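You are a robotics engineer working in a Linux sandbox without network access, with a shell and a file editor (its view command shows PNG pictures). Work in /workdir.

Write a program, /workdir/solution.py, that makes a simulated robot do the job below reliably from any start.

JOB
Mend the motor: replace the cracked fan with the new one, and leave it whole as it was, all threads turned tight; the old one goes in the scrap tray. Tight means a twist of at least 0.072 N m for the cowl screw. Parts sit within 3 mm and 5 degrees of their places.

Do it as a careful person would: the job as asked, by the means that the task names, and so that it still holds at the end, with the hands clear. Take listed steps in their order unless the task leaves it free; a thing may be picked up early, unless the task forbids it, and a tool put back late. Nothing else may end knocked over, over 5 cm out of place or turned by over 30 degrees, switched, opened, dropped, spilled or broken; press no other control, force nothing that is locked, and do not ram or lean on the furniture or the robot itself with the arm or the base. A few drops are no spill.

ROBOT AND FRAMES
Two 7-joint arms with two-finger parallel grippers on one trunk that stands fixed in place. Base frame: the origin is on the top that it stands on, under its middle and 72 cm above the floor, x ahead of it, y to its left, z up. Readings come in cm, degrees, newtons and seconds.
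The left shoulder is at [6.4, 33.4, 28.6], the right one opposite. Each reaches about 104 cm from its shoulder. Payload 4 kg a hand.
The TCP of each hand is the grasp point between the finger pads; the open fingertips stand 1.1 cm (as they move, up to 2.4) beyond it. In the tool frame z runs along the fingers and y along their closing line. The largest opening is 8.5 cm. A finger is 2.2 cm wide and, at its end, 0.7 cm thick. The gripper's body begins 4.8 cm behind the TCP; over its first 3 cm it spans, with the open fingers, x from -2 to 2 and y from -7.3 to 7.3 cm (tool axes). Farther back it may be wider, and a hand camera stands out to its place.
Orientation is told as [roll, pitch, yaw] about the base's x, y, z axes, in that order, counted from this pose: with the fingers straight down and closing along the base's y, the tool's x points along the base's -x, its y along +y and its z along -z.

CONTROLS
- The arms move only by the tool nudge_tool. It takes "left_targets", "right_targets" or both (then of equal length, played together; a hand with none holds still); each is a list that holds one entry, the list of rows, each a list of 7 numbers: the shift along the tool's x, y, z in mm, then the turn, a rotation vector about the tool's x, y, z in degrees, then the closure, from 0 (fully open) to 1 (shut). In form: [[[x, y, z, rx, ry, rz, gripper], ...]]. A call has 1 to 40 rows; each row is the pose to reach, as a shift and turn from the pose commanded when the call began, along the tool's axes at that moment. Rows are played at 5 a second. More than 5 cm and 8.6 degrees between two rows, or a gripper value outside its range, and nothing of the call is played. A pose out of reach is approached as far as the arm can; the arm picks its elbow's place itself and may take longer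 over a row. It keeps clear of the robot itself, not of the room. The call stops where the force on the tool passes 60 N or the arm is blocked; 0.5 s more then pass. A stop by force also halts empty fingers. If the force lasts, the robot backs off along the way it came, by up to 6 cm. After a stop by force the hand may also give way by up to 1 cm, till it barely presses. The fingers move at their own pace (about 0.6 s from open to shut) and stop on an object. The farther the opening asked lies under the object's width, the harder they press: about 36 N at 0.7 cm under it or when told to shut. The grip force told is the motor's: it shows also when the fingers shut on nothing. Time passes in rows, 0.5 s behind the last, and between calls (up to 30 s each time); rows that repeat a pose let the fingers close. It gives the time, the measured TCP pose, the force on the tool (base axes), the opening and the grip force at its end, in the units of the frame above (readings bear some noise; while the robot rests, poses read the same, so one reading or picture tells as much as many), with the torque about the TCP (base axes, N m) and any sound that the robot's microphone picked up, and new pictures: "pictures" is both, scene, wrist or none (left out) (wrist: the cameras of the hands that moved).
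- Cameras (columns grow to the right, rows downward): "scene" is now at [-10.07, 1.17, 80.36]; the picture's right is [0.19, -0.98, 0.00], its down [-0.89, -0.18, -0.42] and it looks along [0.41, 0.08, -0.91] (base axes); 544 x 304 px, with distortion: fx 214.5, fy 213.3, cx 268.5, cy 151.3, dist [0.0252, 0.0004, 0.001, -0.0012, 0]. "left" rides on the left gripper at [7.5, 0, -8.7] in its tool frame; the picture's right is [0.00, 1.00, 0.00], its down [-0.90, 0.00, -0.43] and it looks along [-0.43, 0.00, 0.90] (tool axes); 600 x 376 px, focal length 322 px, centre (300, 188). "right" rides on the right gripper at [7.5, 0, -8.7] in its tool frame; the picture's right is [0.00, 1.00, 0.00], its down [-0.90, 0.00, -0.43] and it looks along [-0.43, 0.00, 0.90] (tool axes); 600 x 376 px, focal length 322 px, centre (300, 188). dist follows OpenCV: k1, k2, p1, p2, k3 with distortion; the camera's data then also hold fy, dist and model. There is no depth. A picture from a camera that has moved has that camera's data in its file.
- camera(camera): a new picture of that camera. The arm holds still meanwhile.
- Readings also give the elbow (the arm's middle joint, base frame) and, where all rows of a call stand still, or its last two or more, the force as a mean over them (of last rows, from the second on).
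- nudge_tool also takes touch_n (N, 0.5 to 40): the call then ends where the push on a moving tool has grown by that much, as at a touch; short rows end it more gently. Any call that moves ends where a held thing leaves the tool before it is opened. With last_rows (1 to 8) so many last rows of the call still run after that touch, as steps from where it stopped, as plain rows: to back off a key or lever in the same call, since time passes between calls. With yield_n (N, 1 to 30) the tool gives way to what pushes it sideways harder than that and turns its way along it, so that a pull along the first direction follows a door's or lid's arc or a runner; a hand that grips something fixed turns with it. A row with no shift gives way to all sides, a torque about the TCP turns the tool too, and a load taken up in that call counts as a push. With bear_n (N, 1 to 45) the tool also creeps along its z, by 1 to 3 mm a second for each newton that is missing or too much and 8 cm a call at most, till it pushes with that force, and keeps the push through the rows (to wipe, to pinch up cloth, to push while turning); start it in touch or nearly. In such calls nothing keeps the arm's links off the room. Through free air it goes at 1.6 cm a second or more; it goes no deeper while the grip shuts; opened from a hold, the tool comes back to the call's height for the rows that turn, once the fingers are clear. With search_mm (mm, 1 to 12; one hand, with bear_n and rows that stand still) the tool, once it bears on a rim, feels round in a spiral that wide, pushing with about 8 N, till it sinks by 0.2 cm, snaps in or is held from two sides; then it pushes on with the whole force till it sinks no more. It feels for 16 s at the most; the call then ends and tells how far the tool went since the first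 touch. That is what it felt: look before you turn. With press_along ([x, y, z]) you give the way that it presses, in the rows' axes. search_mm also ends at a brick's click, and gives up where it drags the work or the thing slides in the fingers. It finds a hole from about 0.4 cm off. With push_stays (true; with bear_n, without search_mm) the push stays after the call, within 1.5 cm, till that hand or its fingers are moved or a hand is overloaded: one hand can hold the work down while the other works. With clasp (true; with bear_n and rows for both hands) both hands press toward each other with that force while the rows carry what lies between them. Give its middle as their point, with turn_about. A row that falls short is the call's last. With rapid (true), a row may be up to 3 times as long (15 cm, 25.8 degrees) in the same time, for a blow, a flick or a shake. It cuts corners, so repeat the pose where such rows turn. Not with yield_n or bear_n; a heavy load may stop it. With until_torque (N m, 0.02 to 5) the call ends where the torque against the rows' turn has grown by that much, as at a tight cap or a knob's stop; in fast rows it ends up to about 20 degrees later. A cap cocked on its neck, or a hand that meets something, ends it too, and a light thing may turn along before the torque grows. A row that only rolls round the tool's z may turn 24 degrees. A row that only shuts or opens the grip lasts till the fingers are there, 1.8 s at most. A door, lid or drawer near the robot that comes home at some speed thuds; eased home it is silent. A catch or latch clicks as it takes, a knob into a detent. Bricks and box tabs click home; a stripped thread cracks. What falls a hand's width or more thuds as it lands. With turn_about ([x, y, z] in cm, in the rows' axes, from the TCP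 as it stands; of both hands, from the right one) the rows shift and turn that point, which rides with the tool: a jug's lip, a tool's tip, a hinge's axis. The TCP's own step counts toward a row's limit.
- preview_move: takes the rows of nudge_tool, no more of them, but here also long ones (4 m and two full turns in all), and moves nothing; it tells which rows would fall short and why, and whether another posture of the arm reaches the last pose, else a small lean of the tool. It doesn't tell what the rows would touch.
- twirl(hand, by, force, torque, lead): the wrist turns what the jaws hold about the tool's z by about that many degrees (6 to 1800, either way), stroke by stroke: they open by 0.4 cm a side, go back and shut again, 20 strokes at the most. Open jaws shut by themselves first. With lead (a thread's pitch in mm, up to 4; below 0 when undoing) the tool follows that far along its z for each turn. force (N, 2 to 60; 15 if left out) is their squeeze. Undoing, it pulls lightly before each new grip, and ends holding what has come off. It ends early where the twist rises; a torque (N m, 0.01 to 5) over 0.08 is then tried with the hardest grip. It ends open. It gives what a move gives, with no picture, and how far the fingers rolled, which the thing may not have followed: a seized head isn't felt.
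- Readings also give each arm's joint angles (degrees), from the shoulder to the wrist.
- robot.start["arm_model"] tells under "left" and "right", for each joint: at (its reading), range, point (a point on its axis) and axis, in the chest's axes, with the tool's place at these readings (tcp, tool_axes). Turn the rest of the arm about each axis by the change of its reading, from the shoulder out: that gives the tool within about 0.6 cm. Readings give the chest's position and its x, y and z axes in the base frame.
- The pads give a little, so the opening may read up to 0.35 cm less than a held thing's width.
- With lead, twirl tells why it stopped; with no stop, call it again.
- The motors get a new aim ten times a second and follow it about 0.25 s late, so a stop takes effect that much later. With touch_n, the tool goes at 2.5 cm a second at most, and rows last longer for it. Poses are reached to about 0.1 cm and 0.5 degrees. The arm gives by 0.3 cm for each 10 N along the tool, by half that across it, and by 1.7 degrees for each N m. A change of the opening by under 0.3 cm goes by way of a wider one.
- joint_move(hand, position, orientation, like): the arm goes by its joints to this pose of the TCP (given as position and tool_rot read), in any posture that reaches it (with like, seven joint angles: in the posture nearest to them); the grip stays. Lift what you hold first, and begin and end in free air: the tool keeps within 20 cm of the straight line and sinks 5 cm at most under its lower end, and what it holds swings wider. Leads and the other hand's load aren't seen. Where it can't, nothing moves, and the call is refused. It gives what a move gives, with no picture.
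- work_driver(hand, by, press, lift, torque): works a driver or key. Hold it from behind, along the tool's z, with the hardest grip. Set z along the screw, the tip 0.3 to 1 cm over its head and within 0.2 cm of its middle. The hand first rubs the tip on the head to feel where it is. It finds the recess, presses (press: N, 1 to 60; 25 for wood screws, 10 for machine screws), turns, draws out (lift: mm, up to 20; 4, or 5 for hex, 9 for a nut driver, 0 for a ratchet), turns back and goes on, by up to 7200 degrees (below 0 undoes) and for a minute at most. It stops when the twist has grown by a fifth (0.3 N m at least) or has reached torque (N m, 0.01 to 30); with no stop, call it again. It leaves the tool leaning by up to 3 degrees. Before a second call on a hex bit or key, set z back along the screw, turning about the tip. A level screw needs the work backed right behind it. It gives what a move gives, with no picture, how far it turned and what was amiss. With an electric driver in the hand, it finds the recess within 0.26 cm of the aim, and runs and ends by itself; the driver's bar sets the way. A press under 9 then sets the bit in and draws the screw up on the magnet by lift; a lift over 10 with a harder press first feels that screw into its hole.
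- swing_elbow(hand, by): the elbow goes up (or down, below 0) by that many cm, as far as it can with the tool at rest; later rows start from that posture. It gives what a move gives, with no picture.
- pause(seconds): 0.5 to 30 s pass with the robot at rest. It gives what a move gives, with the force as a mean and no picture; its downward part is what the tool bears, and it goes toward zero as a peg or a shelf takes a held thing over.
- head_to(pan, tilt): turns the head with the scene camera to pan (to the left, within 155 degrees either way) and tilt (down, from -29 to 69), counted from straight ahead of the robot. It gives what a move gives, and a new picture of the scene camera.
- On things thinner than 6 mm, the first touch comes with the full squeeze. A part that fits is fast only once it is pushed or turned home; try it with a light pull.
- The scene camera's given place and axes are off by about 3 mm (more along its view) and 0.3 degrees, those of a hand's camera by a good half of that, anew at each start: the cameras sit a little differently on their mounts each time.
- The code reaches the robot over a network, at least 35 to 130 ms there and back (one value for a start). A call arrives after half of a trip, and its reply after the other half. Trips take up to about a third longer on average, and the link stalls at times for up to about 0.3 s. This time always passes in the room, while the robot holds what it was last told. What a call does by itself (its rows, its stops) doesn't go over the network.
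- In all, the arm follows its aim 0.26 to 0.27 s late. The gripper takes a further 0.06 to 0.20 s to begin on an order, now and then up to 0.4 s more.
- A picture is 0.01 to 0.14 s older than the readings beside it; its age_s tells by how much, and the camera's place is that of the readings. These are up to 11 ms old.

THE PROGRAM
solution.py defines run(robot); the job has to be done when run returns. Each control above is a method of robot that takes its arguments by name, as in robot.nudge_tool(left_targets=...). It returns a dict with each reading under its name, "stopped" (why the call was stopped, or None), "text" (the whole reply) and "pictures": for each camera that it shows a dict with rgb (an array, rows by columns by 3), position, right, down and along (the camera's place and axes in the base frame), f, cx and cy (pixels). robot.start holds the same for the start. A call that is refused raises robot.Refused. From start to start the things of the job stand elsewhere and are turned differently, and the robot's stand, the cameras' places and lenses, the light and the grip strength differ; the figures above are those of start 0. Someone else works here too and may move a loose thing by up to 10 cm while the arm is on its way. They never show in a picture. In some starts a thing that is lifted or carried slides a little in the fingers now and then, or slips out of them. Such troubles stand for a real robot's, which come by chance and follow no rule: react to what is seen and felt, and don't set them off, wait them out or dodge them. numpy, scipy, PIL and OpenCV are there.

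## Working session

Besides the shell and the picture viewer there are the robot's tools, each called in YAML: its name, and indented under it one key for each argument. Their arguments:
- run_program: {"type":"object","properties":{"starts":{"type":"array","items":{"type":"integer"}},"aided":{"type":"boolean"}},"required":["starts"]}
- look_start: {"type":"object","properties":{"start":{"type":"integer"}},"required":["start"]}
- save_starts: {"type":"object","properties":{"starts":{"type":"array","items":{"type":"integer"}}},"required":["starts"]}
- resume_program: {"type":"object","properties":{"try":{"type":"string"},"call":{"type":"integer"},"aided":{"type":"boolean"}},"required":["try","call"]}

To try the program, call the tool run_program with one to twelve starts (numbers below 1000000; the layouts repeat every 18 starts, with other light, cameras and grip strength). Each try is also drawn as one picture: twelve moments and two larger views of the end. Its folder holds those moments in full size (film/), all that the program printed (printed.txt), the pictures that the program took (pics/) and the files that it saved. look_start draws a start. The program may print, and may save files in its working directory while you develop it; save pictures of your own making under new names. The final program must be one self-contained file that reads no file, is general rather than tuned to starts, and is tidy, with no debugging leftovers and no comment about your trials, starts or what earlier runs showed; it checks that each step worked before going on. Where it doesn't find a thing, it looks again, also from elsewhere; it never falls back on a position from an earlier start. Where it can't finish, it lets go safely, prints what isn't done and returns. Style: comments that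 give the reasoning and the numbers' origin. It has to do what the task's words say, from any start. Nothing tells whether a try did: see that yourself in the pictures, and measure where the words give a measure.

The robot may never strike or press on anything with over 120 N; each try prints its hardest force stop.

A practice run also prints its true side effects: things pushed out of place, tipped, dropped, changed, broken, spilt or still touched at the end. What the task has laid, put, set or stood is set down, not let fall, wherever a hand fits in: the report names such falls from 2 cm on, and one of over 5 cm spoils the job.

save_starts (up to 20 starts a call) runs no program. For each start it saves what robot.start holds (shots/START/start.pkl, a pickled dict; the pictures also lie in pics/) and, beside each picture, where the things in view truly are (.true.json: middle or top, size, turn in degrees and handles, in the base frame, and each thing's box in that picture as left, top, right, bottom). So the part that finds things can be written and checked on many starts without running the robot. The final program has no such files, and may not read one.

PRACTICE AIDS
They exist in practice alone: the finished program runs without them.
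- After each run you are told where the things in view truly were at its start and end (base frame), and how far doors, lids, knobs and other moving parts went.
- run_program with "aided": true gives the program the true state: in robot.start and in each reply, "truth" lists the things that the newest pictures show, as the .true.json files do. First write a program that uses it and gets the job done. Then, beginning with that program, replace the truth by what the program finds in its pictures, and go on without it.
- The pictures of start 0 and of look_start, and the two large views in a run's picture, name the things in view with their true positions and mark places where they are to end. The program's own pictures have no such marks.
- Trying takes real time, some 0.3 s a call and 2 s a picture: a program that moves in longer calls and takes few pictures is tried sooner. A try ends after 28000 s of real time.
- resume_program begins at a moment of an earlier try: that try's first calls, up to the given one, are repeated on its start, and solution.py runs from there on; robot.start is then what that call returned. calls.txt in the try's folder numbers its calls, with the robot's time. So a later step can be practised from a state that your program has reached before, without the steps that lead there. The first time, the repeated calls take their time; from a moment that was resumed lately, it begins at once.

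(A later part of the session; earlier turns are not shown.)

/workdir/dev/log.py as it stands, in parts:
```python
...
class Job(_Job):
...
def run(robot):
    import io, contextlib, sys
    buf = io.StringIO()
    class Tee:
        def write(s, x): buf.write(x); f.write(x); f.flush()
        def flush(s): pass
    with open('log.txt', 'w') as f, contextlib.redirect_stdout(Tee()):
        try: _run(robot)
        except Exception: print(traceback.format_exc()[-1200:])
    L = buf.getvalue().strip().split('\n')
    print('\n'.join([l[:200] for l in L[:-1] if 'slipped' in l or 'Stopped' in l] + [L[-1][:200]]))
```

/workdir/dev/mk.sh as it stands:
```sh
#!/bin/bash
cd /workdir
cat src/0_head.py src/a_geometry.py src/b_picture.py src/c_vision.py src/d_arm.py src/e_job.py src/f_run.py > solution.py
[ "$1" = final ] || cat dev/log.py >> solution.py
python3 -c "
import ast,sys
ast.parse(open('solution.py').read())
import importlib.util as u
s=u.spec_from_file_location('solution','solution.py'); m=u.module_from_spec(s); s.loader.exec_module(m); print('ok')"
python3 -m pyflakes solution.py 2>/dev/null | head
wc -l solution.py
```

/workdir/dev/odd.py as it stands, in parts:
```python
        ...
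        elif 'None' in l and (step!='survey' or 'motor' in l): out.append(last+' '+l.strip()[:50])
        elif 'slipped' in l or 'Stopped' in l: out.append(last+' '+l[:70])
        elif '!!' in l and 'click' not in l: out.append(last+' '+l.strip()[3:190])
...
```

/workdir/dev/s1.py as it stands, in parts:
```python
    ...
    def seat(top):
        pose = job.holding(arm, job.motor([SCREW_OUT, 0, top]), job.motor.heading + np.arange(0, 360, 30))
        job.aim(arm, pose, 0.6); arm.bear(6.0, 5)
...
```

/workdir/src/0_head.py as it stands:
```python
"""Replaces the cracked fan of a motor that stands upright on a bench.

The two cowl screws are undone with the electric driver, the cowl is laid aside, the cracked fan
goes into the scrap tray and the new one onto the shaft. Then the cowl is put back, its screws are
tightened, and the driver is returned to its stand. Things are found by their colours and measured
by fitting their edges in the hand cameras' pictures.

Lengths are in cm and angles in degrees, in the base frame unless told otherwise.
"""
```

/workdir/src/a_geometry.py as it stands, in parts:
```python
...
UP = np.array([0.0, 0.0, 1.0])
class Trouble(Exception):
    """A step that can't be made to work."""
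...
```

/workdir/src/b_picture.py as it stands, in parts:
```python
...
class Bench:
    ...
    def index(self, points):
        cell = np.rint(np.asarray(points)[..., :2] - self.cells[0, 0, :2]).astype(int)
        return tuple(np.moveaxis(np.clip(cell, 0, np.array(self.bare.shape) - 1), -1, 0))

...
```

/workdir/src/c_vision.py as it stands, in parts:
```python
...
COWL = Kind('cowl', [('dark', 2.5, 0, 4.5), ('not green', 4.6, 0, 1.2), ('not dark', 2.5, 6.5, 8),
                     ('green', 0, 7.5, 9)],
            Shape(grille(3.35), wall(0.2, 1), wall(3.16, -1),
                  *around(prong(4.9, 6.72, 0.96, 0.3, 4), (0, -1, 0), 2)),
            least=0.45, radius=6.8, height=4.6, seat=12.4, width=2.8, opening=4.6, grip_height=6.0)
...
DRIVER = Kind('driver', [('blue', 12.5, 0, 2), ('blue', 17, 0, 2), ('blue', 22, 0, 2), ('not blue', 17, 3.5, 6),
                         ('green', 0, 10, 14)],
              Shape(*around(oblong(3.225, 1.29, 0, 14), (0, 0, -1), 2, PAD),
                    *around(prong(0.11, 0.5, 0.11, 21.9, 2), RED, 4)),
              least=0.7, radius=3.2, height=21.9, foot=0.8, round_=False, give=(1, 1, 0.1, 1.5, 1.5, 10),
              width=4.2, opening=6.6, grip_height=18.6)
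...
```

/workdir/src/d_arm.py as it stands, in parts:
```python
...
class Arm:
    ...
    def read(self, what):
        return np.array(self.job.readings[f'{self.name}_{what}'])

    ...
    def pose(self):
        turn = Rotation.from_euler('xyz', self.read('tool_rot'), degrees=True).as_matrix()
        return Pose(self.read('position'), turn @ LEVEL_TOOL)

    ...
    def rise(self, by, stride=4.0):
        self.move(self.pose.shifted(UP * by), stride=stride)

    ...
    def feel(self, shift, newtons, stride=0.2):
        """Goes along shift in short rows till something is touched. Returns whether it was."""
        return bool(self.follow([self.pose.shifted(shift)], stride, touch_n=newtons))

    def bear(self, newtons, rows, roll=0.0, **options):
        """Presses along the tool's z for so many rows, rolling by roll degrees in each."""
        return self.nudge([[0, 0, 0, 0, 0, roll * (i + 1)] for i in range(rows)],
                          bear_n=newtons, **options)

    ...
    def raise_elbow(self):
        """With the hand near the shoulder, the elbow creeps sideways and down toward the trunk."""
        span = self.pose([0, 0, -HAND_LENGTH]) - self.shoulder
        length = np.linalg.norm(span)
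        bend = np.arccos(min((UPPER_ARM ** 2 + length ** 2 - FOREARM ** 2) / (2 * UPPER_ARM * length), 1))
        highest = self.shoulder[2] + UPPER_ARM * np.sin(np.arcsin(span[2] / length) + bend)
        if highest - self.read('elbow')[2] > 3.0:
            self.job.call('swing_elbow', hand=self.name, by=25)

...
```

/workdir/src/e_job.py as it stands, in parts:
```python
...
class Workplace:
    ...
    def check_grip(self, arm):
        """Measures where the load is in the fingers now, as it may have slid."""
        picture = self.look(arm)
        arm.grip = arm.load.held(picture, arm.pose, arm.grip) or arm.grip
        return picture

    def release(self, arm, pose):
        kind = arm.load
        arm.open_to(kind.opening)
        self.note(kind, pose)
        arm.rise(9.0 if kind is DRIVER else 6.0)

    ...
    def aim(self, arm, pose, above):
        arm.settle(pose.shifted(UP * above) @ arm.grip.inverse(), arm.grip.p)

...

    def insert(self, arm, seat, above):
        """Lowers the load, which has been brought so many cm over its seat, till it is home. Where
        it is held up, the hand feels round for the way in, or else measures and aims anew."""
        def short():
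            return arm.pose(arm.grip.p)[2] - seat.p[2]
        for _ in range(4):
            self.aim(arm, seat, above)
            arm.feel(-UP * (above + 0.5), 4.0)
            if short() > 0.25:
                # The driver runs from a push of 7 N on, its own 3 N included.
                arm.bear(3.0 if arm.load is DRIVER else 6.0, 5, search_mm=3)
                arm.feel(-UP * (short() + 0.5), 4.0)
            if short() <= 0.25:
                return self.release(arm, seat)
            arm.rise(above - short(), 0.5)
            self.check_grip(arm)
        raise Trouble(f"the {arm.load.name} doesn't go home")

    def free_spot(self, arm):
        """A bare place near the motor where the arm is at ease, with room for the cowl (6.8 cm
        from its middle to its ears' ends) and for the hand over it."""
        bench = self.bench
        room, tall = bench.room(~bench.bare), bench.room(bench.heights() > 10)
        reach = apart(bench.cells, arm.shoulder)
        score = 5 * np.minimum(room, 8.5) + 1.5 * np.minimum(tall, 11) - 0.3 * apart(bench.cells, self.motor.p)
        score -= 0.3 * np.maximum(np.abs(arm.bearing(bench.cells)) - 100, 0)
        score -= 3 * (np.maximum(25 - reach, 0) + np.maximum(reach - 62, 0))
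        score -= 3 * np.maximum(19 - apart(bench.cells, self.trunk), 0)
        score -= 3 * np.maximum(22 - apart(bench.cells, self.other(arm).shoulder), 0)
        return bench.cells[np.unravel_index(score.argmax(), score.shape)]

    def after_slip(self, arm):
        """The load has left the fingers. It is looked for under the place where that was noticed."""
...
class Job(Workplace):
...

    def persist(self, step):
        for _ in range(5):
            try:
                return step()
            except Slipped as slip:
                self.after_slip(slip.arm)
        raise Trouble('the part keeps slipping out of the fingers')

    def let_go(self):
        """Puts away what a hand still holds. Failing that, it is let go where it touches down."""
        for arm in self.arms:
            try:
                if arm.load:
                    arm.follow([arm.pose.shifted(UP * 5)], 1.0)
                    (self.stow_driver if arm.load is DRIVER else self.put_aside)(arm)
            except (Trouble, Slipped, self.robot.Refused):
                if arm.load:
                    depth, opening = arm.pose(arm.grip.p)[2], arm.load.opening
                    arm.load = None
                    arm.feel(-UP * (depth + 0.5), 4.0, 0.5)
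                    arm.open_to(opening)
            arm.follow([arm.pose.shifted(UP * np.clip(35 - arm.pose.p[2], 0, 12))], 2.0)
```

```bash
cd /workdir; python3 - <<'E'
import re
p='src/e_job.py'; s=open(p).read()
old=s[s.index("    def insert(self, arm, seat, above):"):s.index("    def free_spot(self, arm):")]
new='''    def insert(self, arm, seat, above):
        """Lowers the load, which has been brought so many cm over its seat, till it is home. Where
        it is held up, the hand feels round for the way in, or else measures and aims anew."""
        kind = arm.load

        def short():
            return arm.pose(arm.grip.p)[2] - seat.p[2]
        for _ in range(4):
            self.aim(arm, seat, above)
            arm.feel(-UP * (above + 0.5), 4.0)
            if short() > 0.25:
                # Feeling round would sweep the cowl's loose screws over. The driver runs from a
                # push of 7 N on, its own 3 N included.
                if kind is not COWL:
                    arm.bear(3.0 if kind is DRIVER else 6.0, 5, search_mm=3)
                arm.feel(-UP * (short() + 0.5), 4.0)
            if short() <= 0.35:
                return self.release(arm, seat)
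            arm.rise(above - short(), 0.5)
            self.check_grip(arm)
        raise Trouble(f"the {kind.name} doesn't go home")

'''
s=s.replace(old,new)
old=s[s.index("    def persist(self, step):"):s.index("    def let_go(self):")]
new='''    def persist(self, step):
        """Begins a step anew after each slip, and once after any other trouble."""
        second_chance = True
        for _ in range(6):
            try:
                return step()
            except Slipped as slip:
                self.after_slip(slip.arm)
            except (Trouble, self.robot.Refused) as trouble:
                if not second_chance:
                    raise
                print(f'Trying again, as {trouble}.')
                second_chance = False
                self.let_go()
        raise Trouble('the part keeps slipping out of the fingers')

'''
s=s.replace(old,new)
open(p,'w').write(s)
p='src/d_arm.py'; s=open(p).read()
s=s.replace("self.read('elbow')[2] > 3.0","self.read('elbow')[2] > 5.0")
open(p,'w').write(s)
p='dev/log.py'; s=open(p).read()
s=s.replace("if 'slipped' in l or 'Stopped' in l]","if 'slipped' in l or 'Stopped' in l or 'Trying' in l]")
open(p,'w').write(s)
p='dev/odd.py'; s=open(p).read()
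s=s.replace("elif 'slipped' in l or 'Stopped' in l:","elif 'swing_elbow' in l: pass\n        elif 'slipped' in l or 'Stopped' in l or 'Trying' in l:")
open(p,'w').write(s)
E
dev/mk.sh; df -h /workdir | tail -1; du -sh runs; grep -n -B3 -A8 "refit_cowl" runs/024_start16/log.txt | cut -c1-170 | head -40
```

```text
ok
1401 solution.py
/dev/vda        252G  3.4G   78G   5% /
1.9G	runs
78-    stop: stopped in row 17 (left hand): the force on the tool changed by as much as was asked; the  [26.28 44.47 16.62] [-0.3  0.5  0.5]
79- 29 249s l mount<fit_new_fan [26.3 44.5 22.6] q [-23  -3   7 126   0  59  74]
80-    on_motor new fan: [ 0.02 -0.07 12.97] h0.0 l[-0.79 -0.02]
81:== refit_cowl
82: 30 255s l approach<take<mount<refit_cowl [40.1 68.  11.2] q [-34  37  19  95 -14  51  13]
83-    find cowl near [40.  67.8]: [39.97 67.8   0.  ] h135.0 l[0. 0.]
84-    shut 2.79
85: 31 266s l check_grip<take<mount<refit_cowl [39.8 67.6 11.1] q [-34  36  19  96 -14  50  13]
86-    held cowl: [ 0.1  -0.06 -0.01] h-0.4 l[ 0.28 -0.48]
87: 32 273s l check_grip<bring<mount<refit_cowl [26.  44.9 22.2] q [-22  -4   9 128   0  57  76]
88-    held cowl: [-0.02  0.03  0.06] h0.3 l[0.71 0.35]
89-    stop: stopped in row 21 (left hand): the force on the tool changed by as much as was asked; the  [25.97 44.61 18.67] [1.1 0.2 0.8]
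90-    stop: stopped in row 5 (left hand): it sank and bears again, or is held from two sides; the comm [26.06 44.56 18.48] [0.4 0.7 1. ]
91-    bear 6.0 x5 tip [-0.05 -0.09 12.48]
92-    stop: stopped in row 3 (left hand): the force on the tool changed by as much as was asked; the c [26.08 44.56 18.46] [-0.3  0.5 -0.3]
93: 33 296s l mount<refit_cowl [26.  44.4 24.4] q [-21  -7   9 126   0  61  74]
94-    on_motor cowl: [-0.03  0.   12.47] h0.7 l[ 0.66 -0.16]
95-== tighten_screws
96-    elbow up [ 39. -24. -13. 128.  -6.  75. -95.]
97-    !! swing_elbow ['left hand out of reach, approached as far as the arm can: row 1']
98- 34 304s l approach<take<take_driver<tighten_screws [12.1 20.6 27.8] q [ 39 -24 -13 128  -6  75 -95]
99-    find driver near [12.  20.6]: [12.01 20.6   0.77] h45.3 l[ 0.73 -0.9 ] (2.0s)
100-    shut 4.25
101- 35 317s l check_grip<take<take_driver<tighten_screws [11.5 20.2 29.4] q [ 39 -24 -16 126  -6  78 -97]
```

run_program:
  starts: [31,32,33,34,35,37,38,39,40,41,42,43]

```text
start 31: the program ran to its end; ended at 419 s after 241 calls; force stops 0; side effects: none; picture: runs/027_start31/film.png
truly, at the start (base frame, cm): new fan middle [40.3, -8.1, 1.1], turned -81.0 degrees; fan cowl middle [23.3, 2.1, 14.7], turned 135.0 degrees; cowl screw middle [27.4, -2.0, 12.5], turned 135.0 degrees; cracked fan middle [23.3, 2.1, 14.0], turned 135.0 degrees; scrap tray top [21.3, -21.1, 0.4], turned 79.0 degrees; scrap tray middle [21.3, -21.1, 2.0], turned 169.0 degrees; electric cross screwdriver middle [-0.8, 16.2, 15.9], turned 135.0 degrees
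truly, at the end (base frame, cm): new fan middle [23.3, 2.1, 14.0], turned -45.0 degrees; fan cowl middle [23.4, 2.1, 14.7], turned 135.0 degrees; cowl screw middle [27.4, -2.0, 12.5], turned 35.0 degrees; cowl screw middle [19.2, 6.2, 12.5], turned 126.0 degrees; cracked fan middle [21.3, -21.0, 1.5], turned 120.0 degrees; scrap tray top [21.3, -21.1, 0.4], turned 79.0 degrees; electric cross screwdriver middle [-0.7, 16.4, 15.9], turned 135.0 degrees; way bar (green end pushed in: it drives in; red: o middle [-1.1, 16.0, 10.9], slid to -0.5 (shut -0.5, open 0.5); scrap tray middle [21.3, -21.1, 2.0], turned 169.0 degrees
truly, parts that move: way bar (green end pushed in: it drives in; red: o slides from -5 (shut) to 5 (open) mm: -5 at the start, -5 to 5 on the way, -5 at the end; electric cross screwdriver shaft turns from 0 (shut) to 360 (open) degrees: -0 at the start, -0 to 8382.7 on the way, 3602.6 at the end
The motor is mended, and the cracked fan is in the scrap tray.

start 32: the program ran to its end; ended at 405 s after 214 calls; force stops 0; side effects: none; picture: runs/027_start32/film.png
truly, at the start (base frame, cm): new fan middle [45.3, 63.2, 1.1], turned 22.0 degrees; fan cowl middle [26.2, 44.5, 14.7], turned -135.0 degrees; cracked fan middle [26.2, 44.5, 14.0], turned -135.0 degrees; scrap tray top [59.8, 38.1, 0.4], turned 130.0 degrees; leaflet middle [36.2, 15.2, 13.3], turned -127.0 degrees; electric cross screwdriver middle [12.1, 20.4, 15.9], turned -135.0 degrees; scrap tray middle [59.8, 38.1, 2.0], turned -140.0 degrees
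truly, at the end (base frame, cm): new fan middle [26.2, 44.5, 14.0], turned 45.0 degrees; fan cowl middle [26.1, 44.6, 14.7], turned -135.0 degrees; cowl screw middle [30.3, 48.6, 12.5], turned 78.0 degrees; cracked fan middle [59.5, 38.2, 1.5], turned -150.0 degrees; leaflet middle [36.2, 15.2, 13.3], turned -127.0 degrees; electric cross screwdriver middle [11.8, 20.4, 15.9], turned -135.0 degrees; way bar (green end pushed in: it drives in; red: o middle [12.3, 20.1, 10.9], slid to -0.5 (shut -0.5, open 0.5); scrap tray middle [59.8, 38.1, 2.0], turned -140.0 degrees
truly, parts that move: way bar (green end pushed in: it drives in; red: o slides from -5 (shut) to 5 (open) mm: -5 at the start, -5 to 5 on the way, -5 at the end; electric cross screwdriver shaft turns from 0 (shut) to 360 (open) degrees: -0 at the start, -0 to 8692.7 on the way, 3817.1 at the end
The motor is mended, and the cracked fan is in the scrap tray.

start 33: the program ran to its end; ended at 400 s after 222 calls; force stops 0; side effects: none; picture: runs/027_start33/film.png
truly, at the start (base frame, cm): new fan middle [34.1, 58.6, 1.1], turned 75.0 degrees; fan cowl middle [26.2, 44.5, 14.7], turned -135.0 degrees; cowl screw middle [30.3, 48.6, 12.5], turned -135.0 degrees; cracked fan middle [26.2, 44.5, 14.0], turned -135.0 degrees; scrap tray top [57.7, 56.5, 0.4], turned 106.0 degrees; leaflet middle [39.8, 12.7, 13.3], turned -140.0 degrees; electric cross screwdriver middle [12.1, 20.4, 15.9], turned -135.0 degrees; scrap tray middle [57.7, 56.5, 2.0], turned -164.0 degrees
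truly, at the end (base frame, cm): new fan middle [26.1, 44.5, 14.0], turned 46.0 degrees; fan cowl middle [26.1, 44.5, 14.7], turned -135.0 degrees; cowl screw middle [30.3, 48.6, 12.5], turned 154.0 degrees; cracked fan middle [57.7, 56.5, 1.5], turned -134.0 degrees; scrap tray top [57.7, 56.5, 0.4], turned 106.0 degrees; electric cross screwdriver middle [12.1, 20.2, 15.9], turned -135.0 degrees; leaflet middle [39.8, 12.7, 13.3], turned -140.0 degrees; way bar (green end pushed in: it drives in; red: o middle [12.4, 20.0, 10.8], slid to -0.5 (shut -0.5, open 0.5); scrap tray middle [57.7, 56.5, 2.0], turned -164.0 degrees
truly, parts that move: way bar (green end pushed in: it drives in; red: o slides from -5 (shut) to 5 (open) mm: -5 at the start, -5 to 5 on the way, -5 at the end; electric cross screwdriver shaft turns from 0 (shut) to 360 (open) degrees: -0 at the start, -0 to 8601.3 on the way, 3840.9 at the end
The motor is mended, and the cracked fan is in the scrap tray.

start 34: the program ran to its end; ended at 434 s after 227 calls; force stops 0; side effects: none; picture: runs/027_start34/film.png
truly, at the start (base frame, cm): new fan middle [40.1, 55.5, 1.1], turned 122.0 degrees; fan cowl middle [26.2, 44.5, 14.7], turned -135.0 degrees; cowl screw middle [30.3, 48.6, 12.5], turned -135.0 degrees; cowl screw middle [22.1, 40.4, 12.5], turned -135.0 degrees; cracked fan middle [26.2, 44.5, 14.0], turned -135.0 degrees; scrap tray top [58.6, 41.9, 0.4], turned 111.0 degrees; leaflet middle [41.5, 11.5, 13.3], turned -130.0 degrees; electric cross screwdriver middle [12.1, 20.4, 15.9], turned -135.0 degrees
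truly, at the end (base frame, cm): new fan middle [26.2, 44.5, 14.0], turned 45.0 degrees; fan cowl middle [26.1, 44.5, 14.7], turned -135.0 degrees; cowl screw middle [30.3, 48.6, 12.5], turned 4.0 degrees; cracked fan middle [58.6, 41.8, 1.5], turned -149.0 degrees; scrap tray top [58.6, 41.9, 0.4], turned 111.0 degrees; leaflet middle [41.5, 11.5, 13.3], turned -130.0 degrees; electric cross screwdriver middle [12.0, 20.7, 15.9], turned -135.0 degrees; way bar (green end pushed in: it drives in; red: o middle [12.4, 20.3, 10.9], slid to -0.5 (shut -0.5, open 0.5); scrap tray middle [58.6, 41.9, 2.0], turned -159.0 degrees
truly, parts that move: way bar (green end pushed in: it drives in; red: o slides from -5 (shut) to 5 (open) mm: -5 at the start, -5 to 5 on the way, -5 at the end; electric cross screwdriver shaft turns from 0 (shut) to 360 (open) degrees: -0 at the start, -0 to 8232.5 on the way, 3443.6 at the end
The motor is mended, and the cracked fan is in the scrap tray.

start 35: the program ran to its end; ended at 395 s after 204 calls; force stops 0; side effects: none; picture: runs/027_start35/film.png
truly, at the start (base frame, cm): new fan middle [33.4, 59.2, 1.1], turned -62.0 degrees; fan cowl middle [26.2, 44.5, 14.7], turned -135.0 degrees; cowl screw middle [30.3, 48.6, 12.5], turned -135.0 degrees; cracked fan middle [26.2, 44.5, 14.0], turned -135.0 degrees; scrap tray top [59.4, 42.6, 0.4], turned 142.0 degrees; leaflet middle [41.2, 9.3, 13.3], turned -148.0 degrees; electric cross screwdriver middle [12.1, 20.4, 15.9], turned -135.0 degrees; scrap tray middle [59.4, 42.6, 2.0], turned -128.0 degrees
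truly, at the end (base frame, cm): new fan middle [26.1, 44.5, 14.0], turned -135.0 degrees; fan cowl middle [26.2, 44.6, 14.7], turned -136.0 degrees; cowl screw middle [30.3, 48.7, 12.5], turned 105.0 degrees; cracked fan middle [59.3, 42.7, 1.5], turned -150.0 degrees; scrap tray top [59.4, 42.6, 0.4], turned 142.0 degrees; leaflet middle [41.2, 9.3, 13.3], turned -148.0 degrees; electric cross screwdriver middle [12.0, 20.2, 15.9], turned -134.0 degrees; scrap tray middle [59.4, 42.6, 2.0], turned -128.0 degrees
truly, parts that move: electric cross screwdriver shaft turns from 0 (shut) to 360 (open) degrees: -0 at the start, -0 to 8707.8 on the way, 3948.5 at the end; way bar (green end pushed in: it drives in; red: o slides from -5 (shut) to 5 (open) mm: -5 at the start, -5 to 5 on the way, -5 at the end
The motor is mended, and the cracked fan is in the scrap tray.

start 37: the program ran to its end; ended at 392 s after 212 calls; force stops 0; side effects: none; picture: runs/027_start37/film.png
truly, at the start (base frame, cm): new fan middle [40.1, 57.3, 1.1], turned 104.0 degrees; fan cowl middle [26.2, 44.5, 14.7], turned -135.0 degrees; cowl screw middle [30.3, 48.6, 12.5], turned -135.0 degrees; cracked fan middle [26.2, 44.5, 14.0], turned -135.0 degrees; scrap tray top [60.6, 42.3, 0.4], turned 131.0 degrees; leaflet middle [43.3, 2.2, 13.3], turned -146.0 degrees; electric cross screwdriver middle [12.1, 20.4, 15.9], turned -135.0 degrees; scrap tray middle [60.6, 42.3, 2.0], turned -139.0 degrees
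truly, at the end (base frame, cm): new fan middle [26.1, 44.5, 14.0], turned 45.0 degrees; fan cowl middle [26.1, 44.6, 14.7], turned -135.0 degrees; cowl screw middle [30.3, 48.6, 12.5], turned 33.0 degrees; cracked fan middle [60.6, 42.1, 1.5], turned -149.0 degrees; scrap tray top [60.6, 42.3, 0.4], turned 131.0 degrees; electric cross screwdriver middle [12.0, 20.2, 15.9], turned -135.0 degrees; way bar (green end pushed in: it drives in; red: o middle [12.3, 20.0, 10.8], slid to -0.5 (shut -0.5, open 0.5); leaflet middle [43.3, 2.2, 13.3], turned -146.0 degrees; scrap tray middle [60.6, 42.3, 2.0], turned -139.0 degrees
truly, parts that move: way bar (green end pushed in: it drives in; red: o slides from -5 (shut) to 5 (open) mm: -5 at the start, -5 to 5 on the way, -5 at the end; electric cross screwdriver shaft turns from 0 (shut) to 360 (open) degrees: -0 at the start, -0 to 9086.5 on the way, 4350.5 at the end
The motor is mended, and the cracked fan is in the scrap tray.

start 38: the program ran to its end; ended at 392 s after 204 calls; force stops 0; side effects: none; picture: runs/027_start38/film.png
truly, at the start (base frame, cm): new fan middle [29.5, 10.0, 1.1], turned 110.0 degrees; fan cowl middle [44.5, 19.1, 14.7], turned 45.0 degrees; cowl screw middle [40.4, 15.0, 12.5], turned 45.0 degrees; cowl screw middle [48.6, 23.2, 12.5], turned 45.0 degrees; cracked fan middle [44.5, 19.1, 14.0], turned 45.0 degrees; scrap tray top [11.9, 12.6, 0.4], turned -40.0 degrees; electric cross screwdriver middle [58.6, 43.2, 15.9], turned 45.0 degrees; way bar (green end pushed in: it drives in; red: o middle [58.3, 43.5, 10.8], slid to -0.5 (shut -0.5, open 0.5); leaflet middle [30.4, 51.1, 13.3], turned 22.0 degrees; electric cross screwdriver shaft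 middle [58.7, 43.2, 5.5], turned to -0.0 degrees (shut 0.0, open 360.0); scrap tray middle [11.9, 12.6, 2.0], turned 50.0 degrees
truly, at the end (base frame, cm): new fan middle [44.5, 19.0, 14.0], turned -135.0 degrees; fan cowl middle [44.6, 19.1, 14.7], turned 45.0 degrees; cowl screw middle [40.4, 15.0, 12.5], turned 10.0 degrees; cowl screw middle [48.6, 23.2, 12.5], turned 79.0 degrees; cracked fan middle [11.7, 12.6, 1.5], turned 60.0 degrees; scrap tray top [11.9, 12.6, 0.4], turned -40.0 degrees; electric cross screwdriver middle [58.3, 43.1, 15.9], turned 46.0 degrees; leaflet middle [30.4, 51.1, 13.3], turned 22.0 degrees; scrap tray middle [11.9, 12.6, 2.0], turned 50.0 degrees
truly, parts that move: way bar (green end pushed in: it drives in; red: o slides from -5 (shut) to 5 (open) mm: -5 at the start, -5 to 5 on the way, -5 at the end; electric cross screwdriver shaft turns from 0 (shut) to 360 (open) degrees: -0 at the start, -0 to 8548.6 on the way, 3664.6 at the end
The motor is mended, and the cracked fan is in the scrap tray.

start 39: the program ran to its end; ended at 394 s after 203 calls; force stops 0; side effects: none; picture: runs/027_start39/film.png
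truly, at the start (base frame, cm): new fan middle [41.8, 64.3, 1.1], turned -39.0 degrees; fan cowl middle [26.2, 44.5, 14.7], turned -135.0 degrees; cowl screw middle [30.3, 48.6, 12.5], turned -135.0 degrees; cracked fan middle [26.2, 44.5, 14.0], turned -135.0 degrees; scrap tray top [52.0, 39.0, 0.4], turned 99.0 degrees; leaflet middle [33.5, -0.4, 13.3], turned -132.0 degrees; electric cross screwdriver middle [12.1, 20.4, 15.9], turned -135.0 degrees; scrap tray middle [52.0, 39.0, 2.0], turned -171.0 degrees
truly, at the end (base frame, cm): new fan middle [26.1, 44.5, 14.0], turned -135.0 degrees; fan cowl middle [26.1, 44.6, 14.7], turned -135.0 degrees; cowl screw middle [30.3, 48.6, 12.5], turned 29.0 degrees; cracked fan middle [51.9, 38.9, 1.5], turned -149.0 degrees; scrap tray top [52.0, 39.0, 0.4], turned 99.0 degrees; leaflet middle [33.5, -0.4, 13.3], turned -132.0 degrees; electric cross screwdriver middle [12.0, 20.3, 15.9], turned -135.0 degrees; way bar (green end pushed in: it drives in; red: o middle [12.4, 20.0, 10.8], slid to -0.5 (shut -0.5, open 0.5); scrap tray middle [52.0, 39.0, 2.0], turned -171.0 degrees
truly, parts that move: electric cross screwdriver shaft turns from 0 (shut) to 360 (open) degrees: -0 at the start, -0 to 8748.2 on the way, 3915 at the end; way bar (green end pushed in: it drives in; red: o slides from -5 (shut) to 5 (open) mm: -5 at the start, -5 to 5 on the way, -5 at the end
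The motor is mended, and the cracked fan is in the scrap tray.

start 40: the program ran to its end; ended at 426 s after 218 calls; force stops 0; side effects: none; picture: runs/027_start40/film.png
truly, at the start (base frame, cm): new fan middle [42.3, -13.2, 1.1], turned 28.0 degrees; fan cowl middle [23.3, 2.1, 14.7], turned 135.0 degrees; cowl screw middle [27.4, -2.0, 12.5], turned 135.0 degrees; cracked fan middle [23.3, 2.1, 14.0], turned 135.0 degrees; scrap tray top [16.4, -22.9, 0.4], turned 48.0 degrees; electric cross screwdriver middle [-0.8, 16.2, 15.9], turned 135.0 degrees; scrap tray middle [16.4, -22.9, 2.0], turned 138.0 degrees
truly, at the end (base frame, cm): new fan middle [23.3, 2.1, 14.0], turned -45.0 degrees; fan cowl middle [23.4, 2.1, 14.7], turned 135.0 degrees; cowl screw middle [27.4, -2.0, 12.5], turned 74.0 degrees; cracked fan middle [16.3, -22.9, 1.5], turned 135.0 degrees; scrap tray top [16.4, -22.9, 0.4], turned 48.0 degrees; electric cross screwdriver middle [-0.8, 16.5, 15.9], turned 135.0 degrees; scrap tray middle [16.4, -22.9, 2.0], turned 138.0 degrees
truly, parts that move: way bar (green end pushed in: it drives in; red: o slides from -5 (shut) to 5 (open) mm: -5 at the start, -5 to 5 on the way, -5 at the end; electric cross screwdriver shaft turns from 0 (shut) to 360 (open) degrees: -0 at the start, -0 to 8682.2 on the way, 3908.6 at the end
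The motor is mended, and the cracked fan is in the scrap tray.

start 41: the program ran to its end; ended at 430 s after 240 calls; force stops 0; side effects: none; picture: runs/027_start41/film.png
truly, at the start (base frame, cm): new fan middle [41.9, 52.1, 1.1], turned -25.0 degrees; fan cowl middle [26.2, 44.5, 14.7], turned -135.0 degrees; cracked fan middle [26.2, 44.5, 14.0], turned -135.0 degrees; scrap tray top [56.0, 42.2, 0.4], turned 162.0 degrees; leaflet middle [42.0, 3.4, 13.3], turned -145.0 degrees; electric cross screwdriver middle [12.1, 20.4, 15.9], turned -135.0 degrees; scrap tray middle [56.0, 42.2, 2.0], turned -108.0 degrees
truly, at the end (base frame, cm): new fan middle [26.2, 44.5, 14.0], turned 45.0 degrees; fan cowl middle [26.1, 44.6, 14.7], turned -135.0 degrees; cowl screw middle [30.3, 48.6, 12.5], turned 35.0 degrees; cracked fan middle [55.9, 42.2, 1.5], turned -150.0 degrees; scrap tray top [56.0, 42.2, 0.4], turned 162.0 degrees; leaflet middle [42.0, 3.4, 13.3], turned -145.0 degrees; electric cross screwdriver middle [12.0, 20.2, 15.9], turned -135.0 degrees; scrap tray middle [56.0, 42.2, 2.0], turned -108.0 degrees
truly, parts that move: electric cross screwdriver shaft turns from 0 (shut) to 360 (open) degrees: -0 at the start, -0 to 8688.7 on the way, 3878.6 at the end; way bar (green end pushed in: it drives in; red: o slides from -5 (shut) to 5 (open) mm: -5 at the start, -5 to 5 on the way, -5 at the end
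The motor is mended, and the cracked fan is in the scrap tray.

start 42: the program ran to its end; ended at 472 s after 224 calls; force stops 0; side effects: none; picture: runs/027_start42/film.png
truly, at the start (base frame, cm): new fan middle [38.8, 56.8, 1.1], turned -25.0 degrees; fan cowl middle [26.2, 44.5, 14.7], turned -135.0 degrees; cracked fan middle [26.2, 44.5, 14.0], turned -135.0 degrees; scrap tray top [56.7, 45.2, 0.4], turned 148.0 degrees; leaflet middle [38.8, 14.1, 13.3], turned -128.0 degrees; electric cross screwdriver middle [12.1, 20.4, 15.9], turned -135.0 degrees; scrap tray middle [56.7, 45.2, 2.0], turned -122.0 degrees
truly, at the end (base frame, cm): cracked fan middle [45.7, 44.4, 3.4], turned -136.0 degrees; scrap tray top [56.7, 45.2, 0.4], turned 148.0 degrees; electric cross screwdriver middle [11.8, 20.3, 15.9], turned -135.0 degrees; way bar (green end pushed in: it drives in; red: o middle [12.3, 20.0, 10.9], slid to -0.5 (shut -0.5, open 0.5); electric cross screwdriver shaft middle [12.0, 20.5, 5.5], turned to 8509.6 degrees (shut 0.0, open 360.0)
truly, parts that move: electric cross screwdriver shaft turns from 0 (shut) to 360 (open) degrees: -0 at the start, -0 to 8509.6 on the way, 8509.6 at the end; way bar (green end pushed in: it drives in; red: o slides from -5 (shut) to 5 (open) mm: -5 at the start, -5 to -5 on the way, -5 at the end
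The cracked fan slipped out of the fingers; picking it up again.
The cracked fan slipped out of the fingers; picking it up again.
Trying again, as the right arm did not arrive (stopped in row 9 (right hand): the arm was blocked (forearm on something outside); the commanded pose is now the measured one).
Stopped: the cracked fan is nowhere to be seen. Not done: put the cracked fan in the scrap tray; fit the new fan; put the cowl back; tighten the cowl screws and put the driver back

start 43: the program ran to its end; ended at 398 s after 186 calls; force stops 0; side effects: none; picture: runs/027_start43/film.png
truly, at the start (base frame, cm): new fan middle [25.0, -5.3, 1.1], turned 29.0 degrees; fan cowl middle [37.5, 12.0, 14.7], turned 45.0 degrees; cowl screw middle [33.4, 7.9, 12.5], turned 45.0 degrees; cowl screw middle [41.6, 16.1, 12.5], turned 45.0 degrees; cracked fan middle [37.5, 12.0, 14.0], turned 45.0 degrees; scrap tray top [17.9, 21.3, 0.4], turned -71.0 degrees; electric cross screwdriver middle [51.5, 36.1, 15.9], turned 45.0 degrees; way bar (green end pushed in: it drives in; red: o middle [51.2, 36.5, 10.8], slid to -0.5 (shut -0.5, open 0.5); scrap tray middle [17.9, 21.3, 2.0], turned 19.0 degrees
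truly, at the end (base frame, cm): new fan middle [25.0, -5.3, 1.1], turned 29.0 degrees; fan cowl middle [19.0, 5.8, 2.3], turned 30.0 degrees; cowl screw middle [14.0, 3.0, 0.7], turned 104.0 degrees; cracked fan middle [15.1, -12.0, 1.1], turned 0.0 degrees; scrap tray top [17.9, 21.3, 0.4], turned -71.0 degrees; leaflet middle [36.1, 53.7, 13.3], turned 49.0 degrees; scrap tray middle [17.9, 21.3, 2.0], turned 19.0 degrees; electric cross screwdriver middle [51.4, 35.9, 15.9], turned 45.0 degrees
truly, parts that move: way bar (green end pushed in: it drives in; red: o slides from -5 (shut) to 5 (open) mm: -5 at the start, -5 to -5 on the way, -5 at the end; electric cross screwdriver shaft turns from 0 (shut) to 360 (open) degrees: -0 at the start, -0 to 8446.2 on the way, 8446.2 at the end
Trying again, as the right arm did not arrive (out of reach).
Stopped: the right arm did not arrive (out of reach). Not done: put the cracked fan in the scrap tray; fit the new fan; put the cowl back; tighten the cowl screws and put the driver back
    stop: stopped in row 10 (right hand): the force on the tool changed by as much as was asked; the [ 15.22 -11.77   3.9 ] [-0.1  0.4 -0.7]
```

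```bash
cd /workdir; python3 dev/odd.py 027 | cut -c1-900; sed -n '/== scrap/,$p' runs/027_start42/log.txt | cut -c1-210
```

```text
start31 | 3s str
start32 | 3s str | 38l str | 43l bear 3.0 x5 tip [-27.01  -6.95   1.69]
start33 | 39l str
start34 | 3s str | 23l find scrap tray near [58.4 41.8]: None (3.5s) | 25l held cracked fan [0.02, -0.02, -0.03] [0.56, 0.36, 4.6] | 29l stop: stopped in row 5 (left hand): it sank and bears again, or is held from two sides; the comm [26.18 44.55 16.61] [0.5 0.1 0.9] | 29l bear 6.0 x5 tip [-0.01 -0.08 13.04] | 32l held cowl [-0.03, 0.05, -0.53] [0.81, 0.31, -0.1] | 39l str | 40l bear 6.0 x5 tip [-5.92  0.02 13.61]
start35 | 15l bear 3.0 x5 tip [-27.17  -6.93   1.59] | 38l str | 39l bear 6.0 x5 tip [-5.84  0.06 13.6 ]
start37 | 3s str
start38 | 3s str
start39 | 3s str | 24l held cracked fan [0.2, -0.01, 0.34] [0.95, 0.22, -0.4] | 38l str
start40 | 3s str | 28l stop: stopped in row 5 (left hand): it sank and bears again, or is held from two sides; the comm [23.25  2.06 16.74] [0.5 0.6 1. ] | 28l bear 6.0 x5 tip [ 0.02  0.09 13.05] | 39l bear 6.0 x5 tip [-5.67 -0.03 13.6 ] | 43l bear 3.0 x5 tip [27.04  6.92  1.66]
start41 | 3s str | 39l str
start42 | 16l bear 3.0 x5 tip [-27.    -7.11   1.61] | 22l stop: stopped in row 8 (left hand): the held thing left the tool; the commanded pose is now the  [26.11 44.49 18.45] [-0.6 -1.6  0.2] | 22l The cracked fan slipped out of the fingers; picking it up again. | 25l stop: stopped in row 12 (left hand): the held thing left the tool; the commanded pose is now the [52.77 44.21 27.95] [-0.2 -0.3 -0.2] | 25l nudge_tool ['heard: thud'] | 25l The cracked fan slipped out of the fingers; picking it up again. | 26l find cracked fan near [52.7 44.2]: None | 28l find cracked fan near [46.9 43.1]: None (1.6s) |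 29l find cracked fan near [46.9 43.1]: None (1.7s) | 30l find cracked fan near [27.5 52. ]: None | 31l find cracked fan near [33.5 45.5]: None | 35l find cracked fan near [24.  39.5]: None | 36l find cracked fan near [59.5 29. ]: None | 39l find cracked fan near [26.  9.]: None | 41l find c
start43 | 3s str | 23r find scrap tray near [18.  21.3]: None (3.3s) | 24r find scrap tray near [10.  19.5]: None (3.5s) | 25r find scrap tray near [25. 17.]: None (3.6s) | 29r find scrap tray near [25.5 24.5]: None (4.0s) | 31r find scrap tray near [20.5 13.5]: None (3.7s) | 35r nudge_tool ["right hand out of reach, approached as far as the arm can: row 11 (row 11: the arm would meet the robot's body; short by 2.5 cm and 2.0 degrees)"] | 35r Trying again, as the right arm did not arrive (out of reach). | 35r nudge_tool ["right hand out of reach, approached as far as the arm can: row 2 (row 2: the arm would meet the robot's body; short by 0.9 cm and 0.0 degrees)"] | 36r stop: stopped in row 1 (right hand): the held thing left the tool; the commanded pose is now the [-9.09 17.02  9.4 ] [0.3 0.2 0.3] | 37r on_motor cracked fan: None (4.2s) | 37r find cracked fan near [37.4 12. ]: None | 38
== scrap_old_fan
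 22 211s l approach<take<scrap_old_fan [26.4 44.8 21.5] q [-20  -3  10 129   0  54   3]
    on_motor cracked fan: [ 0.02  0.01 12.97] h-0.1 l[-0.04  0.3 ]
    shut 2.40
    stop: stopped in row 8 (left hand): the held thing left the tool; the commanded pose is now the  [26.11 44.49 18.45] [-0.6 -1.6  0.2]
The cracked fan slipped out of the fingers; picking it up again.
 23 225s l look_down<locate<after_slip [26.  44.5 22.2] q [-20  -4  10 128   1  57  -1]
    on_motor cracked fan: [-0.03  0.   12.98] h0.4 l[-0.14  0.18]
 24 227s l approach<take<scrap_old_fan [26.3 44.4 21.6] q [-20  -4   9 129   1  54   1]
    on_motor cracked fan: [-0.06 -0.01 12.97] h0.4 l[-0.05  0.09]
    shut 2.41
 25 237s l check_grip<take<scrap_old_fan [26.2 44.5 21.6] q [-20  -4  10 129   1  54   1]
    held cracked fan: [0.01 0.05 0.1 ] h0.1 l[ 0.84 -1.23]
    stop: stopped in row 12 (left hand): the held thing left the tool; the commanded pose is now the [52.77 44.21 27.95] [-0.2 -0.3 -0.2]
    !! nudge_tool ['heard: thud']
The cracked fan slipped out of the fingers; picking it up again.
 26 245s l look_down<locate<after_slip [52.4 44.4 22.1] q [-11  27   4  87  -2  66   1]
    find cracked fan near [52.7 44.2]: None
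 27 250s l look_down<locate<after_slip [33.  45.  22.1] q [-16   4   9 119  -1  56  -5]
    find cracked fan near [33. 45.]: [46.93 43.08  0.  ] h21.2 l[0. 0.]
 28 254s l approach<take<scrap_old_fan [46.8 43.   9. ] q [-11  32   4 109  -4  39  -4]
    find cracked fan near [46.9 43.1]: None (1.6s)
 29 258s l look_down<locate<approach<take<scrap_old_fan [47.  43.  21.9] q [-11  20   4  98  -2  61   0]
    find cracked fan near [46.9 43.1]: None (1.7s)
 30 263s l look_down<locate<approach<take<scrap_old_fan [27.7 51.9 22.4] q [-25   3  17 120  -1  57  -2]
    find cracked fan near [27.5 52. ]: None
 31 266s l look_down<locate<approach<take<scrap_old_fan [33.5 45.5 22. ] q [-16   5   9 119  -1  56  -4]
    find cracked fan near [33.5 45.5]: None
 32 269s s look_round<outlooks<guesses<locate<approach<take<scrap_old_f
 33 272s s look_round<outlooks<guesses<locate<approach<take<scrap_old_f
 34 273s s look_round<outlooks<guesses<locate<approach<take<scrap_old_f
 35 276s l look_down<locate<approach<take<scrap_old_fan [23.9 39.6 22.3] q [-14 -10   6 132   1  58   3]
    find cracked fan near [24.  39.5]: None
 36 281s l look_down<locate<approach<take<scrap_old_fan [59.5 29.  22.3] q [  3  35  -2  74   1  72 -20]
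    find cracked fan near [59.5 29. ]: None
 37 285s l look_down<outlooks<guesses<locate<approach<take<scrap_old_fa [46.9 43.1 41.6] q [-14  15   1  69  -1  96  -1]
 38 288s l look_down<outlooks<guesses<locate<approach<take<scrap_old_fa [27.8 27.  42.4] q [  0 -12 -12  95  -2  97   4]
 39 295s l look_down<locate<approach<take<scrap_old_fan [26.   9.  22.2] q [ 20   9 -34 116   6  57 -12]
    find cracked fan near [26.  9.]: None
 40 300s l look_down<outlooks<guesses<locate<approach<take<scrap_old_fa [72.4 48.5 41.8] q [-14  46  -7  18   6  98  -3]
 41 303s l look_down<locate<approach<take<scrap_old_fan [66.8 34.5 22.3] q [ -6  46 -12  54   8  81  -3]
    find cracked fan near [66.5 34.5]: None
 42 307s l look_down<locate<approach<take<scrap_old_fan [60.  56.8 22.3] q [-26  42  -4  60   3  78  -8]
    find cracked fan near [60.5 56.5]: None
 43 311s l look_down<outlooks<guesses<locate<approach<take<scrap_old_fa [50.2 70.8 42. ] q [-40  43   1  21  -1 114  -4]
 44 315s l look_down<outlooks<guesses<locate<approach<take<scrap_old_fa [72.  27.  41.9] q [ 4 43 -7 24  6 97 -6]
 45 319s l look_down<locate<approach<take<scrap_old_fan [63.  47.9 22.2] q [-18  43  -6  59   4  78  -3]
    find cracked fan near [63. 48.]: None
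 46 322s l look_down<locate<approach<take<scrap_old_fan [61.5 37.7 22.1] q [-10  38 -10  69   6  74   0]
    find cracked fan near [61.5 37.5]: None
 47 328s l look_down<outlooks<guesses<locate<approach<take<scrap_old_fa [ 28.  -17.2  42. ] q [ 58  39 -29  32  19 111 -14]
    elbow up [-114.  -15.   37.  135.   11.   58.  -21.]
    !! swing_elbow ['left hand out of reach, approached as far as the arm can: row 1']
 48 344s l look_down<locate<approach<take<scrap_old_fan [-11.6  39.3  21.8] q [-114  -15   37  135   11   58  -21]
    find cracked fan near [-11.5  39. ]: None
    stop: stopped in row 9 (right hand): the arm was blocked (forearm on something outside); the com [-14.59 -35.86  41.99] [-0.1  1.1  0.2]
Trying again, as the right arm did not arrive (stopped in row 9 (right hand): the arm was blocked (forearm on something outside); the commanded pose is now the measured one).
 49 359s l approach<take<scrap_old_fan [47.2 43.2  8.5] q [-35  37 -31 108  27  43 -32]
    find cracked fan near [46.9 43.1]: None
 50 362s l look_down<locate<approach<take<scrap_old_fan [46.8 42.9 22.4] q [-42  25 -40  97  18  64 -18]
    find cracked fan near [46.9 43.1]: None (1.6s)
 51 367s l look_down<locate<approach<take<scrap_old_fan [32.5 41.6 22.2] q [-58   4 -42 120   4  56  -1]
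    find cracked fan near [32.5 41.5]: None
 52 370s l look_down<locate<approach<take<scrap_old_fan [24.1 37.9 22.4] q [-63 -13 -37 132  -9  59  17]
    find cracked fan near [24. 38.]: None
 53 373s s look_round<outlooks<guesses<locate<approach<take<scrap_old_f
 54 376s s look_round<outlooks<guesses<locate<approach<take<scrap_old_f
 55 378s s look_round<outlooks<guesses<locate<approach<take<scrap_old_f
 56 382s l look_down<locate<approach<take<scrap_old_fan [58.6 29.3 22.2] q [-17  39 -39  76  24  74 -52]
    find cracked fan near [59. 29.]: None
 57 387s l look_down<locate<approach<take<scrap_old_fan [27.   5.3 22.2] q [  3  24 -67 109  25  63 -20]
    find cracked fan near [26.5  5.5]: None
    straightened left [46.  5. -7. 85.  0. 91. -0.]
 58 398s l look_down<outlooks<guesses<locate<approach<take<scrap_old_fa [47.  43.2 42.2] q [ 9 16 33 69 -9 98  8]
 59 402s l look_down<locate<approach<take<scrap_old_fan [27.8 52.3 22.1] q [ -2   4  43 121  -3  56   1]
    find cracked fan near [28.  52.5]: None
 60 407s l look_down<outlooks<guesses<locate<approach<take<scrap_old_fa [28.  26.8 42.3] q [ 27 -12   8  96   2  96  -3]
 61 410s l look_down<locate<approach<take<scrap_old_fan [33.9 47.4 22.1] q [  2   7  33 117  -4  57   3]
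    find cracked fan near [34. 47.]: None
 62 415s l look_down<outlooks<guesses<locate<approach<take<scrap_old_fa [72.2 49.1 42.4] q [-10  46  26  17 -23 100   3]
 63 418s l look_down<locate<approach<take<scrap_old_fan [66.  34.8 21.8] q [  9  45  25  58 -18  80  12]
    find cracked fan near [66. 35.]: None
 64 423s l look_down<outlooks<guesses<locate<approach<take<scrap_old_fa [50.2 70.8 42.1] q [-34  44  34  21 -26 116   2]
 65 428s l look_down<locate<approach<take<scrap_old_fan [17.9 45.  22.2] q [ -6 -18  29 136  10  60 -16]
    find cracked fan near [18. 45.]: None
 66 434s l look_down<outlooks<guesses<locate<approach<take<scrap_old_fa [72.2 27.4 41.8] q [  8  44  16  23 -13  98  -2]
 67 436s l look_down<locate<approach<take<scrap_old_fan [61.5 37.4 22.1] q [ 3 38 15 69 -9 74 12]
    find cracked fan near [61.5 37.5]: None
 68 439s l look_down<locate<approach<take<scrap_old_fan [63.  47.6 22.2] q [ -5  43  20  61 -14  79   8]
    find cracked fan near [63.  47.5]: None
 69 443s l look_down<outlooks<guesses<locate<approach<take<scrap_old_fa [49.8  4.9 42.1] q [ 36  31   8  44  -4 105   0]
 70 447s l look_down<locate<approach<take<scrap_old_fan [35.3 28.2 22.2] q [ 20   4  12 119  -1  57  22]
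    find cracked fan near [35.5 28. ]: None
 71 451s l look_down<outlooks<guesses<locate<approach<take<scrap_old_fa [ 27.9 -17.4  41.9] q [ 64  38 -10  32   6 110  -9]
    elbow up [-115.  -16.   34.  134.   10.   60.  -22.]
    !! swing_elbow ['left hand out of reach, approached as far as the arm can: row 1']
 72 468s l look_down<locate<approach<take<scrap_old_fan [-11.1  39.6  22.5] q [-115  -16   34  134   10   60  -22]
    find cracked fan near [-11.   39.5]: None
Traceback (most recent call last):
  File "solution.py", line 1382, in persist
    try: return _persist(self, step)
                ~~~~~~~~^^^^^^^^^^^^
  File "solution.py", line 1286, in persist
    return step()
  File "solution.py", line 1238, in scrap_old_fan
    self.take(arm, OLD_FAN)
    ~~~~~~~~~^^^^^^^^^^^^^^
  File "solution.py", line 977, in take
    grasp = self.approach(arm, kind)
  File "solution.py", line 963, in approach
    self.locate(kind, arm)
    ~~~~~~~~~~~^^^^^^^^^^^
  File "solution.py", line 904, in locate
    raise Trouble(f'the {kind.name} is nowhere to be seen')
<run_path>.Trouble: the cracked fan is nowhere to be seen

nt angles: [-115.3, -16.0, 33.9, 133.9, 10.1, 59.8, -21.7]
left_elbow: [10.19, 22.78, 68.99]
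left hand out of reach, approached as far as the arm can: row 1
right_position: [-14.59, -35.9, 42.04]
right_tool_rot: [-0.5, -0.1, 8.3]
right_contact_force: [0.1, 0.4, 0.1]
right_moment: [0.0, -0.02, 0.01]
right_width: 8.54
right_grasp_force: 0.0
right_joint angles: [109.8, -24.7, -41.2, 96.6, -16.6, 102.4, 36.5]
right_elbow: [12.76, -49.56, 66.81]
the right forearm leant on something, up to 7 N
chest position: [-0.0, -0.01, 28.58]
chest axes: [[1.0, 0.0, 0.0001], [0.0, 1.0, -0.0001], [-0.0001, 0.0001, 1.0]]
head pan, tilt: [0.1, 64.9]
hardest press of base, trunk or arm so far: 55 N
stops so far: 1
 73 468s l  [-11.1  39.6  22.5] q [-115  -16   34  134   10   60  -22]
 74 468s r  [-14.6 -35.9  42. ] q [110 -25 -41  97 -17 102  36]
Stopped: the cracked fan is nowhere to be seen. Not done: put the cracked fan in the scrap tray; fit the new fan; put the cowl back; tighten the cowl screws and put the driver back
```

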